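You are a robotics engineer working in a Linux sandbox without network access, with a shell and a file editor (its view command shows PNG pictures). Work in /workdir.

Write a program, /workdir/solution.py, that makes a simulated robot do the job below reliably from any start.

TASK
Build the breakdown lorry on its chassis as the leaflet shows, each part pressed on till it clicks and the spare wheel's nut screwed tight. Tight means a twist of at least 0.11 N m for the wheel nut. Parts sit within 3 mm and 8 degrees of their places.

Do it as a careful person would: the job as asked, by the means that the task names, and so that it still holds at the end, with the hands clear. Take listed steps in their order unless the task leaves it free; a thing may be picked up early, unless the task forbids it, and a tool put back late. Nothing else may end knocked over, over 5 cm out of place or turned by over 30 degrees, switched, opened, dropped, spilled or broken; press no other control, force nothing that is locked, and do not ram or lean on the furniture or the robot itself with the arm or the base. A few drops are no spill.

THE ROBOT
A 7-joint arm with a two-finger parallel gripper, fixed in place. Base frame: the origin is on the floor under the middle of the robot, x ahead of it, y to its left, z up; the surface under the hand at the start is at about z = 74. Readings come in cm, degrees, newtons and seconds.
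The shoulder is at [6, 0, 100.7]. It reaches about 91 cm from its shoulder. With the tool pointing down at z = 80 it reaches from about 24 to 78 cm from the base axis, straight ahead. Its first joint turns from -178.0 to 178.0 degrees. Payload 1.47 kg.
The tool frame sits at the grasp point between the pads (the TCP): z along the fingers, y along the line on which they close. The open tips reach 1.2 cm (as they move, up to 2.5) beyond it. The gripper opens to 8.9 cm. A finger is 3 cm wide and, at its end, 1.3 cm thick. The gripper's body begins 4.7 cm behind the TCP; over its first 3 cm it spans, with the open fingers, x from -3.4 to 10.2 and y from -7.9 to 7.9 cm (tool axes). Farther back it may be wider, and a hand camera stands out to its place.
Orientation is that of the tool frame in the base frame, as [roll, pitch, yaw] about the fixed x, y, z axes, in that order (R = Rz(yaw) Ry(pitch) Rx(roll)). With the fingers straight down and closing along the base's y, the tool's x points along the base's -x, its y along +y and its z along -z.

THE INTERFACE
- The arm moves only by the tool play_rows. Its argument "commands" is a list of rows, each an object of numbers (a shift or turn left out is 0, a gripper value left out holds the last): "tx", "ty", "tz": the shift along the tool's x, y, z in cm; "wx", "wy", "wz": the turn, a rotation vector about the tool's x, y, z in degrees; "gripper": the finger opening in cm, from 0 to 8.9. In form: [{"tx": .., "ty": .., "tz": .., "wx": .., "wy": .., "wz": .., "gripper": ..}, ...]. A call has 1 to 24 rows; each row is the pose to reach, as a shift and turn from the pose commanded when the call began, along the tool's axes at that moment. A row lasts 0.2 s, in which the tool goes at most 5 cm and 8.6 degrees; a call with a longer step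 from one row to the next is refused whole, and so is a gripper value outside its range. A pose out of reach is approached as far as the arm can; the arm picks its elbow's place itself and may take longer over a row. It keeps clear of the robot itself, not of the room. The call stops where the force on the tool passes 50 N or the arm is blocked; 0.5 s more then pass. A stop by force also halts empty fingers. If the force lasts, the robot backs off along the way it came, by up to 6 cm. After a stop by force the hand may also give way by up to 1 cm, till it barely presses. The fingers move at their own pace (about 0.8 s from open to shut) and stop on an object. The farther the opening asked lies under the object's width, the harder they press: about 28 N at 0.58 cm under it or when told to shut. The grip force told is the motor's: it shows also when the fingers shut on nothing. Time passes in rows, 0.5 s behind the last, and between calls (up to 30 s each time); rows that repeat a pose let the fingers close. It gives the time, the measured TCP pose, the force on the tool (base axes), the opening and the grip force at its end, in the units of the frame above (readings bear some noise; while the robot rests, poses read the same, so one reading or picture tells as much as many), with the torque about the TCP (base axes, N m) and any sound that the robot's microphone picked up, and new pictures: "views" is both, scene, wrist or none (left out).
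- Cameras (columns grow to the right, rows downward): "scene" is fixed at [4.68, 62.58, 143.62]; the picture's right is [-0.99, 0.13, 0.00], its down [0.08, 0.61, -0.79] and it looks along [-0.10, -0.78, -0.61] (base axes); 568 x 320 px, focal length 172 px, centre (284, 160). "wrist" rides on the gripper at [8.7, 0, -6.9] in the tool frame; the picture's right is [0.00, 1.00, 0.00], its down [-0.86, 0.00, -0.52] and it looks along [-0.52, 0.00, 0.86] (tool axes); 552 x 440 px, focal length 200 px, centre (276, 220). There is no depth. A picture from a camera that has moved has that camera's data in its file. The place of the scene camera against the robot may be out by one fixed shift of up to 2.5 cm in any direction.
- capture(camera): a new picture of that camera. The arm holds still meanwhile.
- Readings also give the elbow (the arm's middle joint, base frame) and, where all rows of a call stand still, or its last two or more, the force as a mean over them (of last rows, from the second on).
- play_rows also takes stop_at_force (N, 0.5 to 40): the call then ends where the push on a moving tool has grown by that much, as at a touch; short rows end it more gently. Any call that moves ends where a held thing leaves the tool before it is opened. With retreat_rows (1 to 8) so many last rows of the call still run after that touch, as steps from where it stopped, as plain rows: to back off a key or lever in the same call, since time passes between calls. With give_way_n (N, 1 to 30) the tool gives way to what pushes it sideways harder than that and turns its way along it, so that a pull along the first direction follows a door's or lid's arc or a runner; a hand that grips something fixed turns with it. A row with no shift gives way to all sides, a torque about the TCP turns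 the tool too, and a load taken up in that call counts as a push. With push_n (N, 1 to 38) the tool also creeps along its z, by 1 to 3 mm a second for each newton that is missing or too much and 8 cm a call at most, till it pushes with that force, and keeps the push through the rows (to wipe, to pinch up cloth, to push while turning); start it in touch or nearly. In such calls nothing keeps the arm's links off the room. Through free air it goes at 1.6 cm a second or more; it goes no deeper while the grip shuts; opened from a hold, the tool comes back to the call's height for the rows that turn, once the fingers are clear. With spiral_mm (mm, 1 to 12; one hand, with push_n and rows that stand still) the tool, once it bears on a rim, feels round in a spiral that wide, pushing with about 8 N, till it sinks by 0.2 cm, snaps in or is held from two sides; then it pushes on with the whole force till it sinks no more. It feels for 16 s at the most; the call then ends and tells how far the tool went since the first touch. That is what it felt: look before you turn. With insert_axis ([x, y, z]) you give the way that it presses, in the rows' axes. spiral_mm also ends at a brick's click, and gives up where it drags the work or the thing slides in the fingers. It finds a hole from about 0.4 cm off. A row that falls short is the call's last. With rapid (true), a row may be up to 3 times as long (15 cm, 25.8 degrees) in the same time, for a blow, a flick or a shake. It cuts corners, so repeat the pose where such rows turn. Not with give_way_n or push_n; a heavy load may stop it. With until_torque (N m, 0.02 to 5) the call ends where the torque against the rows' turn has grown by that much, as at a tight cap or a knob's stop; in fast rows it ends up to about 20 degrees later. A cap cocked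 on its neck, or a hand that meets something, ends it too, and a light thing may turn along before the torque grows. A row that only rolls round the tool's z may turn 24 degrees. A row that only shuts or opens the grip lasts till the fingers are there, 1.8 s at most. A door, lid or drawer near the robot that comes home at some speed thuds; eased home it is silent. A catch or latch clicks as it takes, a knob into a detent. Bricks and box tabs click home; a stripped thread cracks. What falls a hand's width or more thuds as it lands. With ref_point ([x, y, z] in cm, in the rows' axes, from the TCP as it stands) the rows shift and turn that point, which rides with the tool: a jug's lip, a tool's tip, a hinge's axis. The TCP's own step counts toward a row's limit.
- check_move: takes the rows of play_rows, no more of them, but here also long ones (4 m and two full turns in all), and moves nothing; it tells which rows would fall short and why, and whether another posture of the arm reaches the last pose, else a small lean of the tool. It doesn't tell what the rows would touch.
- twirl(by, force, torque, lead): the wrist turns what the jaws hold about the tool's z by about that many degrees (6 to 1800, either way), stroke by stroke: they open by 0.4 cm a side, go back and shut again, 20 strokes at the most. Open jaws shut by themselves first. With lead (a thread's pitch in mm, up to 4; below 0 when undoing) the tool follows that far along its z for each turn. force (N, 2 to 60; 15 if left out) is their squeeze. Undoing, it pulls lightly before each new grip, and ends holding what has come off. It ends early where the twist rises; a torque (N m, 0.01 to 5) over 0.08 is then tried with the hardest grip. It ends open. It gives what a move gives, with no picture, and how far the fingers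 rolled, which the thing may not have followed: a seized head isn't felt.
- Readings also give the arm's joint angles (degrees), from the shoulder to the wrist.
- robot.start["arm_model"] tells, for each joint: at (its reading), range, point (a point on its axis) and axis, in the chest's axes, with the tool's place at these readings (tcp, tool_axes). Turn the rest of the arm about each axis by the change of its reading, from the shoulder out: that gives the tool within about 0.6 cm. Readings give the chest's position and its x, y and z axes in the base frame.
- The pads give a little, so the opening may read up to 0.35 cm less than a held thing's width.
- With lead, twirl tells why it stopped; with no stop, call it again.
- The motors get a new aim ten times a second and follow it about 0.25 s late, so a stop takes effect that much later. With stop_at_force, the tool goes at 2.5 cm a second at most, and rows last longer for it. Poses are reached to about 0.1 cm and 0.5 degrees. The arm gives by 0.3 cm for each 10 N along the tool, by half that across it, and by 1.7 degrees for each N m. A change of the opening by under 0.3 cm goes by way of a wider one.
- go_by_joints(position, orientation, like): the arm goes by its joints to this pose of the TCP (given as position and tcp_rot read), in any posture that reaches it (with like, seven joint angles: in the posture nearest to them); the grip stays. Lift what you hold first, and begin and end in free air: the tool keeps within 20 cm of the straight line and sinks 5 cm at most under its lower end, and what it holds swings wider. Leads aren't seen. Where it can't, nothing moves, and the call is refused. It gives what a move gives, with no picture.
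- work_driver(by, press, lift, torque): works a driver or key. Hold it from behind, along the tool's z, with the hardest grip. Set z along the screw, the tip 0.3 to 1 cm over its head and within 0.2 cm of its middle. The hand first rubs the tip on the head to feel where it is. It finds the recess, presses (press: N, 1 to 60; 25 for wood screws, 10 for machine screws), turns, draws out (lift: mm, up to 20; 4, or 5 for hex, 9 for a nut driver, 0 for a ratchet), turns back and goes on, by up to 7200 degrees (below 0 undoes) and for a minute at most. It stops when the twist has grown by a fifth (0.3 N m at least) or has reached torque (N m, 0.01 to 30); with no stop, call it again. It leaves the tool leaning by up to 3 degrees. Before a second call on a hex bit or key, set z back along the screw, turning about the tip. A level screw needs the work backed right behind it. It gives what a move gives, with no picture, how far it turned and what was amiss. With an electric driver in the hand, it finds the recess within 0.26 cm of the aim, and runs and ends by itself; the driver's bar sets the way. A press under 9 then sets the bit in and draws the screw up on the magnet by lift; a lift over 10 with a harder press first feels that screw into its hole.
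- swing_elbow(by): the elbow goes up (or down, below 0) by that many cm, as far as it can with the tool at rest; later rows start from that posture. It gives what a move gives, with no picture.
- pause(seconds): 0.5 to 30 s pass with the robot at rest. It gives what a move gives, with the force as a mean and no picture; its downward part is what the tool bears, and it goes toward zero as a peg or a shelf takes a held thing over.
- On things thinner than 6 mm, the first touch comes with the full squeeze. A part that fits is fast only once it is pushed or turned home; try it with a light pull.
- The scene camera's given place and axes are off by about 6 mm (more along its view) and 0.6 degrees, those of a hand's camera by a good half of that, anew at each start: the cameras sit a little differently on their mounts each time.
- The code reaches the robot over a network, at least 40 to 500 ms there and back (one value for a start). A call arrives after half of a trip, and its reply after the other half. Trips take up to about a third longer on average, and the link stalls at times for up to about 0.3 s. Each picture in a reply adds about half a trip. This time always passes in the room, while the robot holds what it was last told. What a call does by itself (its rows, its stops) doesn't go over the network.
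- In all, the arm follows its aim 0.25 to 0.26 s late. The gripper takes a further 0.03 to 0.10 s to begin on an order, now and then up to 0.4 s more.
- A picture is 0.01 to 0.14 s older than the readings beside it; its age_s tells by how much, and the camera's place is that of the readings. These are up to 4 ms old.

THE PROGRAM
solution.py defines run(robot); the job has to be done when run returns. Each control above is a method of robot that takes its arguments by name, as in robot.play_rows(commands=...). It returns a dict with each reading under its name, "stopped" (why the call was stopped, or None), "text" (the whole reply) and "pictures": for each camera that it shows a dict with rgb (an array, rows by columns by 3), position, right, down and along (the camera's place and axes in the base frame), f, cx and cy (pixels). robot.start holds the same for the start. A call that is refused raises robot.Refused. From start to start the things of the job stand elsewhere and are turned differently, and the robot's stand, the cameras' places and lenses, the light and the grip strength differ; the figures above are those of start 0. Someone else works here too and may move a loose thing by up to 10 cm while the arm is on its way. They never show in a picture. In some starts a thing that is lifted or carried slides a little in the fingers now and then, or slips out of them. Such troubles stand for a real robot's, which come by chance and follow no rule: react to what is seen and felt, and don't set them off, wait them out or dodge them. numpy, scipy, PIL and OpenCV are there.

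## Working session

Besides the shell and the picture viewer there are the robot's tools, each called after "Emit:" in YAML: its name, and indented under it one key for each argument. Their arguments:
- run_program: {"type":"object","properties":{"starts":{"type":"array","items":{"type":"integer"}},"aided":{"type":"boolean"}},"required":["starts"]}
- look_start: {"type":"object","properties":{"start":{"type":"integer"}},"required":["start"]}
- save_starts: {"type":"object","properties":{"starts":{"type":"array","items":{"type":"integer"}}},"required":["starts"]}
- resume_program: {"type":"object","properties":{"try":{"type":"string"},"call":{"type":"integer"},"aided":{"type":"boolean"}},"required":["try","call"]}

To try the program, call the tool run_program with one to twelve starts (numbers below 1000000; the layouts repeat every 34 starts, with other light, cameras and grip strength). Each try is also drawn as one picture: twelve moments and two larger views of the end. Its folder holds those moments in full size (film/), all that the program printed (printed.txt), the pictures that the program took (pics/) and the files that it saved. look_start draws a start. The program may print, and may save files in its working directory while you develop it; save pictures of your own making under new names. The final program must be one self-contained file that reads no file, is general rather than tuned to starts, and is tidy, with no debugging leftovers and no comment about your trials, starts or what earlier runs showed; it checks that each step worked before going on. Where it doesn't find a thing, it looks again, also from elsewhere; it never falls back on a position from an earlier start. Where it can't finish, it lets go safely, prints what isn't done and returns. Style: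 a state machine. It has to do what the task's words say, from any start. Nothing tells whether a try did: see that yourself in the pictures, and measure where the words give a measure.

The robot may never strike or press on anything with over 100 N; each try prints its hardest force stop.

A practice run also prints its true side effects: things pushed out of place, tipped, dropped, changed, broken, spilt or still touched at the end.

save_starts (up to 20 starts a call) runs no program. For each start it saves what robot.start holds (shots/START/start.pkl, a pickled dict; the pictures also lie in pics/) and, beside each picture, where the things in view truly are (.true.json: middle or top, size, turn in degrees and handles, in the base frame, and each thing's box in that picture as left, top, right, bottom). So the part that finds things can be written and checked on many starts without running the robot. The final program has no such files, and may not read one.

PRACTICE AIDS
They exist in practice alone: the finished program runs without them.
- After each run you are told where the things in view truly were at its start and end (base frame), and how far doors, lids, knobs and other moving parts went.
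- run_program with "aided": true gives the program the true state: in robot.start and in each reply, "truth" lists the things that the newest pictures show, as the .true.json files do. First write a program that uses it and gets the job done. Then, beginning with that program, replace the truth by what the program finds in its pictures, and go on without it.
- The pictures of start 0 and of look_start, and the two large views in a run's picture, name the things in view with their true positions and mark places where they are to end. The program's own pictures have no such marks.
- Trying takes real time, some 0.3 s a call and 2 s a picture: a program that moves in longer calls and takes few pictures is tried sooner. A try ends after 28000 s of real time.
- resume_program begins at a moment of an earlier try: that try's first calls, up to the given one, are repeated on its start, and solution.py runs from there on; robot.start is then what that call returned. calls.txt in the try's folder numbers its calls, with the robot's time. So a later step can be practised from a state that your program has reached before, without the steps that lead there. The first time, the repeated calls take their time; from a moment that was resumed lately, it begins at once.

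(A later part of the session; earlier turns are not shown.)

```bash
cd /workdir; ls; ls runs | tail -30; wc -l src/*; cat runs/031_start2/trace.txt | tail -40
```

```text
dev
pics
runs
shots
solution.py
src
start0
027_start47
027_start50
028_start43
028_start45
028_start50
028_start53
028_start56
028_start84
029_start111
029_start112
029_start114
029_start120
029_start121
029_start122
029_start123
029_start126
029_start135
030_start204
030_start205
030_start206
030_start207
030_start208
030_start209
030_start210
030_start211
030_start212
030_start213
030_start214
030_start215
031_start2
   241 src/a_geom.py
   185 src/b_kit.py
   218 src/c_arm.py
   374 src/d_sight.py
   344 src/e_bench.py
   275 src/f_plan.py
   546 src/g_job.py
  2183 total
[14 56s] survey>_low [66.99  7.99 80.6 ] -90.1 mount [-0.13  0.05  0.11  0.11  0.35 -0.23] missing [] cal 0.64
low (0, 0, -4) 0 0 True [10.24  0.01 17.18]
low (0, 0, -4) 180 -30 True [-17.46  -0.01  10.23]
low (0, 0, -4) 180 -40 True [-20.78  -0.01   9.61]
low (0, 0, -4) 140 -35 True [-15.38  12.89   9.6 ]
low (0, 0, -4) 220 -35 True [-15.37 -12.9    9.6 ]
low (0, 0, -4) 0 -25 True [ 8.19 -0.86 12.93]
low (13, 0, -4) -90 -35 True [  0.01 -18.24   9.6 ]
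low (-13, 0, -4) 90 -35 True [-3.45 15.84  9.6 ]
```

```bash
cd /workdir; cat src/a_geom.py src/b_kit.py
```

```text
"""Builds the breakdown lorry in the leaflet's order and screws the spare wheel's nut tight.

The parts and the chassis are found by fitting their shapes to pictures of the wrist camera. For each part a grasp is
chosen that serves both where it lies and on the lorry; if there is none, the part goes by way of a free spot.
The state machine is the class Builder at the end.
"""
import itertools
from collections import Counter
from contextlib import suppress
from functools import cache, cached_property

import cv2
import numpy as np
from scipy.spatial import ConvexHull, KDTree
from scipy.spatial.transform import Rotation

# ------------------------------------------------------------------ geometry
# Lengths are in cm and angles in degrees; a pose is a 4 x 4 matrix.

X, Y, Z = np.eye(3)


def rot(vector):
    return cv2.Rodrigues(np.radians(np.asarray(vector, float)))[0]


def rotvec(matrix):
    return Rotation.from_matrix(matrix[:3, :3]).as_rotvec(degrees=True)


def pose(at=(0, 0, 0), turn=None):
    out = np.eye(4)
    out[:3, 3] = at
    if turn is not None:
        out[:3, :3] = turn
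    return out


def spin(axis, angle):
    return pose(turn=rot(axis * angle))


def inv(p):
    return pose(-p[:3, :3].T @ p[:3, 3], p[:3, :3].T)


def apply(p, points):
    return points @ p[:3, :3].T + p[:3, 3]


def shifted(p, by):
    return pose(by) @ p


def nudged(p, twist):
    """The pose shifted by twist[:3] and turned about its own origin by twist[3:]."""
    return pose(p[:3, 3] + twist[:3], rot(twist[3:]) @ p[:3, :3])


def apart(a, b):
    """Distance and angle between two poses."""
    return np.linalg.norm(a[:3, 3] - b[:3, 3]), np.linalg.norm(rotvec(inv(a) @ b))


def heading(vector):
    return np.degrees(np.arctan2(vector[1], vector[0]))


def wrap(angle):
    return (angle + 180) % 360 - 180


def unit(vectors):
    return vectors / np.maximum(np.linalg.norm(vectors, axis=-1, keepdims=True), 1e-9)


def between(a, b):
    return np.degrees(np.arccos(np.clip(unit(a) @ unit(b), -1, 1)))


def aligning(a, b):
    """The shortest rotation that takes direction a to direction b."""
    axis = np.cross(a, b)
    if np.linalg.norm(axis) < 1e-6:
        axis = np.cross(a, X if abs(a[0]) < 0.9 else Y)
    return rot(unit(axis) * between(a, b))


def evenly(weights, count):
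    """Indices spread over the weights in proportion."""
    return np.searchsorted(np.cumsum(weights), (np.arange(count) + 0.5) / count * weights.sum())


def facing_down(yaw):
    return rot(Z * yaw) @ rot(X * 180)


# -------------------------------------------------------------- solid shapes

# Each paint as a streak in the chroma plane (red - green, yellow - blue; the table is neutral):
# its two ends, its width, its range of brightness against the table, and how telling a match is.
PAINTS = {
    "red": ((0.22, 0.14), (0.76, 0.46), 0.06, (0.2, 2.0), 1.0),
    "orange": ((0.2, 0.21), (0.57, 0.58), 0.07, (0.3, 2.0), 1.0),
    "yellow": ((0.0, 0.35), (0.2, 0.74), 0.13, (0.42, 2.5), 1.0),
    "blue": ((-0.08, -0.27), (-0.22, -0.58), 0.08, (0.1, 2.0), 1.0),
    "black": ((-0.04, 0.0), (0.1, 0.28), 0.13, (-1, 0.45), 1.0),
    "glass": ((0.1, 0.4), (0.5, 0.42), 0.2, (-1, 0.5), 1.0),
    "purple": ((0.04, 0.0), (0.25, 0.15), 0.1, (0.2, 0.85), 1.0),
    "grey": ((-0.03, -0.08), (0.1, 0.25), 0.07, (0.35, 0.9), 0.8),
    "white": ((-0.1, -0.18), (0.1, 0.22), 0.06, (0.4, 3.0), 0.7),
    "metal": ((-0.08, -0.15), (0.2, 0.35), 0.08, (0.3, 3.0), 0.7),
    "tray": ((-0.19, 0.05), (-0.15, 0.2), 0.055, (0.3, 1.3), 1.0),
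    "table": ((-0.04, -0.06), (0.06, 0.1), 0.05, (0.42, 1.6), 1.0),
}
COLOURS = list(PAINTS)


def box(x, y, z):
    """Corners of a box; a side is given as (low, high) or as a width about zero."""
    spans = [s if np.ndim(s) else (-s / 2, s / 2) for s in (x, y, z)]
    return np.array(list(itertools.product(*spans)), float)


def rounded(corners, radius):
    middle = corners.mean(0)
    bulge = unit(np.array(list(itertools.product((0, 1), repeat=3))[1:], float)) * radius
    return np.vstack([c + np.sign(c - middle) * (bulge - radius) for c in corners])


def rod(start, end, radius, sides=24):
    start, end = np.array(start, float), np.array(end, float)
    angles = np.arange(sides) * 2 * np.pi / sides
    ring = radius * np.c_[np.cos(angles), np.sin(angles), 0 * angles] @ aligning(Z, unit(end - start)).T
    return np.vstack([start + ring, end + ring])


def stud(x, y, z, width, height, bevel):
    top = width - 2 * bevel
    return np.vstack([box(width, width, (0, height - bevel)), box(top, top, (height, height))[::2]]) + (x, y, z)


class Shape:
    """A union of coloured convex solids, sampled along its edges and over its faces."""

    def __init__(self, solids, spacing=0.15):
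        self.solids = [points for _, points in solids]
        self.vertices = np.vstack(self.solids)
        planes, edges, skin, self.first = [], [], [], []
        for colour, points in solids:
            hull = ConvexHull(points)
            self.first.append(sum(map(len, planes)))
            planes.append(np.unique(hull.equations.round(5), axis=0))
            for face, corners in enumerate(hull.simplices):
                normal = hull.equations[face, :3]
                skin += [(*p, *normal, COLOURS.index(colour)) for p in self._scatter(points[corners], 2 * spacing)]
                for k, other in enumerate(hull.neighbors[face]):
                    beside = hull.equations[other, :3]
                    if other < face or normal @ beside > 0.9999:
                        continue
                    i, j = np.delete(corners, k)
                    along = points[j] - points[i]
                    count = max(1, round(np.linalg.norm(along) / spacing))
                    for t in (np.arange(count) + 0.5) / count:
                        edges.append((*(points[i] + t * along), *unit(along), *normal, *beside,
                                      np.linalg.norm(along) / count))
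        self.planes = np.vstack(planes)
        edges, skin = np.array(edges), np.reshape(skin, (-1, 7))
        bare = ~self.contains(skin[:, :3] + 0.01 * skin[:, 3:6])
        self.skin, self.skin_normal, self.skin_colour = skin[bare, :3], skin[bare, 3:6], skin[bare, 6].astype(int)
        edges = edges[~self._seams(edges[:, :3], edges[:, 6:9], edges[:, 9:12])]
        self.edge, self.along, self.left, self.right = np.split(edges[:, :12], 4, axis=1)
        self.length = edges[:, 12]
        self.crease = (self.left * self.right).sum(1) < 0.6
        self.low, self.high = self.vertices.min(0), self.vertices.max(0)
        self.middle = (self.low + self.high) / 2
        self.radius = np.linalg.norm(self.vertices - self.middle, axis=1).max()
        cloud = np.vstack([self.edge, self.skin])
        self.cloud = cloud[np.unique(np.round(cloud / 0.35), axis=0, return_index=True)[1]]

    @staticmethod
    def _scatter(triangle, spacing):
        a, b, c = triangle
        random = np.random.default_rng(int(abs(triangle @ (7, 31, 101)).sum() * 100))
        count = int(np.linalg.norm(np.cross(b - a, c - a)) / 2 / spacing ** 2 + random.random())
        uv = (random.random(2) + np.arange(count)[:, None] * (0.75488, 0.56984)) % 1
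        uv = np.where(uv.sum(1, keepdims=True) > 1, 1 - uv, uv)
        return a + uv @ (b - a, c - a)

    def _seams(self, points, left, right):
        """Which edge samples lie where two solids meet flush."""
        buried = [self.contains(points + 0.004 * (a - b)) for a, b in ((left, right), (right, left))]
        square = np.abs((left * right).sum(1)) < 0.1
        return square & (buried[0] != buried[1]) & ~self.contains(points + 0.004 * (left + right))

    def depth(self, points):
        """How far each point lies outside the shape (a lower bound); negative inside."""
        heights = points @ self.planes[:, :3].T + self.planes[:, 3]
        return np.maximum.reduceat(heights, self.first, axis=1).min(1)

    def contains(self, points):
        return self.depth(points) < 0

    def hides(self, points, eye, skin=0.012):
        """Which points the shape hides from the eye."""
        if not len(points):
            return np.zeros(0, bool)
        here = (points @ self.planes[:, :3].T + self.planes[:, 3] + skin).astype(np.float32)
        there = (self.planes[:, :3] @ eye + self.planes[:, 3] + skin).astype(np.float32)
        drop = here - there
        cut = here / np.where(np.abs(drop) < 1e-6, 1e-6, drop)
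        enter = np.maximum.reduceat(np.where(drop > -1e-6, cut, 0), self.first, axis=1)
        leave = np.minimum.reduceat(np.where(drop > -1e-6, 1, cut), self.first, axis=1)
        return (np.maximum(enter, 0) < np.minimum(leave, 1)).any(1)

    def edges_seen(self, eye):
        """Indices of the edge samples seen from the eye, and which of them are on an outline."""
        sight = unit(eye - self.edge)
        a, b = (sight * self.left).sum(1), (sight * self.right).sum(1)
        outline = a * b < 0
        index = np.flatnonzero(outline | self.crease & (np.minimum(a, b) > 0.05))
        index = index[~self.hides(self.edge[index], eye)]
        return index, outline[index]

    def skin_seen(self, eye):
        index = np.flatnonzero((unit(eye - self.skin) * self.skin_normal).sum(1) > 0.2)
        return index[~self.hides(self.skin[index], eye)]

    @cached_property
    def aspects(self):
        """For directions all round: the direction, a few edge samples, their run, a few face samples, their paint."""
        heights, turns = np.linspace(-0.99, 0.99, 140), np.arange(140) * 2.39996
        directions = np.c_[np.sqrt(1 - heights ** 2)[:, None] * np.c_[np.cos(turns), np.sin(turns)], heights]
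        edges, faces = [], []
        for direction in directions:
            index, outline = self.edges_seen(self.middle + 35 * direction)
            edges.append(index[evenly(self.length[index] * np.where(outline, 1, 0.4), 28)])
            index = self.skin_seen(self.middle + 35 * direction)
            faces.append(index[evenly(self.skin_normal[index] @ direction + 0.3, 20)])
        edges, faces = np.array(edges), np.array(faces)
        return directions, self.edge[edges], self.along[edges], self.skin[faces], self.skin_colour[faces]

# ------------------------------------------------------------------- the kit
# A part's frame lies in the middle of its underside, x towards the lorry's tail.
# The chassis' frame lies in the middle of its deck and points the same way.

SIDES = (1, -1)
TABLE = 74.0
DECK_HEIGHT = 6.6
STUD_HEIGHT = 0.6
BOLT_X, BOLT_TOP = 7.1, 3.2
TRAY_FLOOR = 0.4


def chassis_solids():
    wide = [("white", -14.6, 2.6), ("red", -11.2, 0.4), ("red", -8.8, 0.4), ("black", -5.1, 1.2),
            ("blue", -1.9, 1.03), ("blue", -1.9, 1.83), ("white", 1.0, 3.0), ("white", 0.9, 0.8),
            ("white", 1.7, 0.8), ("red", 12.5, 0.8), ("red", 14.1, 0.8)]
    narrow = [(-12.92, 2.32), (-7.08, 2.32), (-5.72, 3.32), (-0.88, 3.32)]
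    return ([("grey", box(30.54, 7.95, (-0.4, 0))), ("metal", rod((BOLT_X, 0, 0), (BOLT_X, 0, 3.1), 0.28, 12))]
            + [(colour, stud(x, s * y, 0, 0.77, 0.57, 0.1)) for colour, x, y in wide for s in SIDES]
            + [("yellow", stud(x, s * y, 0, 0.48, 0.57, 0.1)) for x, y in narrow for s in SIDES])


def undercarriage_solids():
    return [("black", box((-11.5, 11.5), 12.8, (-DECK_HEIGHT, -5.9))), ("grey", box(20, 4, (-DECK_HEIGHT, -0.4)))] + [
        ("black", rod((x, s * 4.1, -3.1), (x, s * 6.5, -3.1), 3.2, 16)) for x in (-9.6, 9.2) for s in SIDES]


def rim_solids(x, y, height, wall):
    return ([("tray", box((s * (x / 2 - wall), s * x / 2), y, (0, height))) for s in SIDES]
            + [("tray", box(x, (s * (y / 2 - wall), s * y / 2), (0, height))) for s in SIDES])


def shell(colour, x, y, z, wall=0.27):
    """A box that is open underneath."""
    height = (0, z - wall)
    return ([(colour, box(x, y, (z - wall, z)))] + [(colour, box(x, (s * (y / 2 - wall), s * y / 2), height)) for s in SIDES]
            + [(colour, box((s * (x / 2 - wall), s * x / 2), y - 2 * wall, height)) for s in SIDES])


def socket(colour, x, y):
    return colour, box(x, y, (-0.015, 0.1))


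def boom_corners():
    foot, head = np.array([0.21, 0, 1.73]), np.array([4.02, 0, 7.6])
    across = np.cross(unit(head - foot), Y)
    return np.array([end + a * 0.49 * across + b * 0.435 * Y for end in (foot, head) for a in SIDES for b in SIDES])


class Kind:
    """One kind of part: its shape, the boxes that the pads may pinch along an axis, its symmetry."""

    def __init__(self, name, solids, grips, turns=1):
        self.name, self.solids, self.shape, self.grips, self.turns = name, solids, Shape(solids), grips, turns
        self.twins = [spin(Z, 360 * k / turns) for k in range(turns)]
        self.round = turns > 4
        self.hull = Shape([("metal", self.shape.vertices)], 0.25)
        areas = np.bincount(self.shape.skin_colour)
        self.paints = np.flatnonzero(areas > 0.2 * areas.sum())

    @cached_property
    def rests(self):
        """The poses in which it can lie on a level surface at the origin; upright comes first."""
        hull = ConvexHull(self.shape.vertices)
        centre = self.shape.skin.mean(0)
        rests = [np.eye(4)]
        for plane in sorted(hull.equations, key=lambda plane: -plane[:3] @ centre - plane[3]):
            turn = aligning(plane[:3], -Z)
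            points = (self.shape.vertices - centre) @ turn.T
            foot = ConvexHull(points[points[:, 2] < points[:, 2].min() + 0.03, :2], qhull_options="QJ")
            steady = foot.equations[:, 2].max() < (0.05 * points[:, 2].min() if not self.round else 0)
            if steady and all(between(plane[:3], -(rest @ twin)[2, :3]) > 20 for rest in rests for twin in self.twins):
                rests.append(pose(-Z * (self.shape.vertices @ turn[2]).min(), turn))
        return [rest for rest in rests if not self.round or rest[2, 2] > -0.9]

    def same(self, a, b, within=25):
        if self.round:
            return min(between(a[:3, 2], s * b[:3, 2]) for s in SIDES) < within
        return min(apart(a @ twin, b)[1] for twin in self.twins) < within

    def standing(self, attitude, middle, floor):
        """The part in that attitude on a floor, straight under or over a middle."""
        across = (middle - apply(attitude, self.shape.middle)) * (1, 1, 0)
        return shifted(attitude, across + Z * (floor - apply(attitude, self.shape.vertices)[:, 2].min()))

    def look_alikes(self, at):
        """The resting attitudes in which the part would fill much the same room as in the given one."""
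        def extent(turn):
            return np.ptp(self.shape.vertices @ turn[:3, :3].T, axis=0)

        longest = np.argmax((self.shape.high - self.shape.low) * (np.abs(at[2, :3]) < 0.7))
        frame, alike = spin(Z, heading(at[:, longest])), []
        for rest, quarter in itertools.product(self.rests, range(4)):
            turned = spin(Z, 90 * quarter - heading(rest[:, np.argmin(np.abs(rest[2, :3]))])) @ rest
            fills = np.abs(extent(turned) - extent(inv(frame) @ at)).max() < max(1, 0.4 * self.shape.radius)
            if fills and not any(self.same(frame @ turned, other) for other in alike):
                alike.append(frame @ turned)
        return alike


def all_round(corners):
    return [(axis, corners) for axis in range(3)]


KINDS = {kind.name: kind for kind in [
    Kind("drive motor",
         [("red", box(4.33, 2.95, (0, 1.36))), ("metal", rod((-1.96, 0, 1.8), (0.92, 0, 1.8), 1.09)),
          ("black", rod((0.92, 0, 1.8), (1.91, 0, 1.8), 1.08)), socket("red", 3.2, 1.6)],
         [(1, box(4.4, 3.0, (0, 1.4))), (0, box(4.4, 3.0, (0, 1.4))), (2, box(4.0, 0.8, (0, 2.9)))]),
    Kind("battery pack",
         [("white", box(2.55, 3.34, (0, 2.6))), ("purple", box(2.62, 3.42, (1.75, 2.23))), socket("white", 1.6, 2.4)],
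         all_round(box(2.6, 3.4, (0, 2.6))), turns=2),
    Kind("dashboard",
         [("black", box(1.32, 5.12, (0, 2.6))), ("grey", rod((0.78, -1.5, 3.14), (0.94, -1.5, 3.28), 0.78, 16))],
         [(1, box(1.4, 5.2, (0, 2.6))), (0, box(1.4, (-0.4, 2.6), (0, 2.6))), (2, box(1.4, (-0.4, 2.6), (0, 2.6)))]),
    Kind("seat",
         [("blue", box(2.12, 2.33, (0, 1.38))), ("blue", rounded(box((0.13, 1.08), 2.34, (0.9, 3.97)), 0.25))],
         [(1, box((-0.4, 1.1), 2.4, (0, 4.0))), (0, box((0.1, 1.1), 2.4, (1.5, 4.0)))]),
    Kind("cab",
         shell("yellow", 5.93, 7.72, 6.75) + [("glass", box((-2.985, -2.9), 6.62, (3.62, 6.35)))]
         + [("glass", box((-2.44, 1.26), (s * 3.8, s * 3.88), (3.62, 6.35))) for s in SIDES]
         + [("yellow", stud(-0.8, s * 1.2, 6.75, 0.77, 0.63, 0.1)) for s in SIDES],
         [(0, box(6.0, 7.8, (0, 6.8))), (1, box(6.0, 7.8, (0, 6.8))), (2, box((0, 3.0), 7.8, (0, 6.8)))]),
    Kind("bumper",
         [("metal", box(1.56, 9.12, (0, 1.6))), socket("grey", 0.8, 6.0)]
         + [("yellow", rod((-0.78, s * 3.4, 0.94), (-1.02, s * 3.4, 0.94), 0.54, 16)) for s in SIDES],
         [(0, box(1.6, 5.6, (0, 1.6))), (2, box(1.6, 9.2, (0, 1.6)))]),
    Kind("bonnet",
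         shell("yellow", 6.9, 5.74, 3.76) + [("glass", box((-3.48, -3.4), 3.92, (0.73, 3.4)))]
         + [("metal", box((-3.53, -3.4), 3.6, (z - 0.1, z + 0.1))) for z in (1.05, 1.56, 2.07, 2.58, 3.09)],
         [(1, box(7.0, 5.8, (0, 3.8))), (0, box(7.0, 5.8, (0, 3.8))), (2, box(7.0, 5.8, (0, 3.8)))]),
    Kind("spare wheel",
         [("black", rod((0, 0, 0.05), (0, 0, 1.87), 2.8)), ("white", rod((0, 0, 0.02), (0, 0, 1.89), 1.76)),
          ("metal", rod((0, 0, 0.01), (0, 0, 1.905), 1.48)), ("metal", rod((0, 0, 0), (0, 0, 1.92), 0.29, 12))],
         [(1, box(1.6, 5.8, (0, 2.0))), (2, box(5.0, 5.0, (0, 2.0)))], turns=12),
    Kind("wheel nut",
         [("red", rod((0, 0, 0.015), (0, 0, 1.5), 1.25)), ("glass", rod((0, 0, 0), (0, 0, 1.515), 0.31, 12))],
         [(1, box(1.2, 2.6, (0, 1.5))), (2, box(2.2, 2.2, (0, 1.5)))], turns=12),
    Kind("light bar",
         [("black", box(1.5, 5.1, (0, 1.07))), ("white", box(1.35, 1.58, (1.07, 1.7)))]
         + [("orange", rounded(box(1.35, (s * 0.79, s * 2.45), (0.87, 1.88)), 0.25)) for s in SIDES],
         [(0, box(1.6, 5.2, (0, 1.1))), (1, box(1.6, 5.2, (0, 1.1))), (2, box(1.4, 5.0, (0, 1.9)))], turns=2),
    Kind("exhaust stack",
         [("black", box(1.73, 1.73, (0, 1.48))), ("metal", rod((0, 0, 1.48), (0, 0, 5.64), 0.7)),
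          ("metal", rod((0, 0, 5.64), (0, 0, 7.8), 0.47, 16)), ("glass", rod((0, 0, 7), (0, 0, 7.815), 0.28, 12))],
         [(1, box(0.8, 1.4, (1.6, 5.6)))], turns=4),
    Kind("crane post",
         [("red", box(3.13, 3.13, (0, 1.6))), ("red", box(2.38, 2.38, (1.6, 4.0)))]
         + [("red", stud(a * 0.4, b * 0.4, 4.0, 0.77, 0.6, 0.1)) for a in SIDES for b in SIDES]
         + [("glass", rod((a * 0.6, -1.205, z), (a * 0.6, 1.205, z), 0.36, 6)) for a in SIDES for z in (2.2, 3.4)],
         [(0, box(2.4, 2.4, (1.7, 4.0))), (1, box(2.4, 2.4, (1.7, 4.0))), (0, box(3.2, 3.2, (0, 1.6))),
          (1, box(3.2, 3.2, (0, 1.6)))], turns=2),
    Kind("crane jib",
         [("orange", box(3.52, 2.55, (0, 1.6))), ("grey", rod((-0.92, -1.01, 2.35), (-0.92, 1.01, 2.35), 0.79)),
          ("orange", boom_corners())],
         [(1, box(3.6, 2.6, (0, 1.6)))]),
]}

# The leaflet's steps in their order: the part, and its place on the deck.
LEAFLET = [
    ("battery pack", (1.3, 0, 0)),
    ("drive motor", (-10.0, 0, 0)),
    ("dashboard", (-5.1, 0, 0)),
    ("seat", (-1.9, -1.43, 0)),
    ("seat", (-1.9, 1.43, 0)),
    ("cab", (-3.3, 0, 0)),
    ("bumper", (-14.6, 0, 0)),
    ("bonnet", (-10.0, 0, 0)),
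    ("spare wheel", (BOLT_X, 0, 0)),
    ("wheel nut", (BOLT_X, 0, 2.0)),
    ("light bar", (-4.1, 0, 6.8)),
    ("exhaust stack", (1.0, 3.0, 0)),
    ("exhaust stack", (1.0, -3.0, 0)),
    ("crane post", (13.3, 0, 0)),
    ("crane jib", (13.3, 0, 4.0)),
]

WHEEL, NUT, STACK = KINDS["spare wheel"], KINDS["wheel nut"], KINDS["exhaust stack"]
STACK_FOOT, STACK_STEM = Shape(STACK.solids[:1], 0.08), Shape(STACK.solids[1:])
TRAY_RIM = Shape(rim_solids(25, 26, 1.2, 0.6), 0.3)
TRAY_OUTLINE = Shape([("tray", np.vstack([box(24.9, 25.9, (1.15, 1.2)), box(24.2, 25.2, (0, 0.1))]))], 0.3)
UNDERCARRIAGE = Shape(undercarriage_solids(), 0.3)
CHASSIS_OUTLINE = Shape(chassis_solids()[:1] + undercarriage_solids()[2:], 0.4)
```

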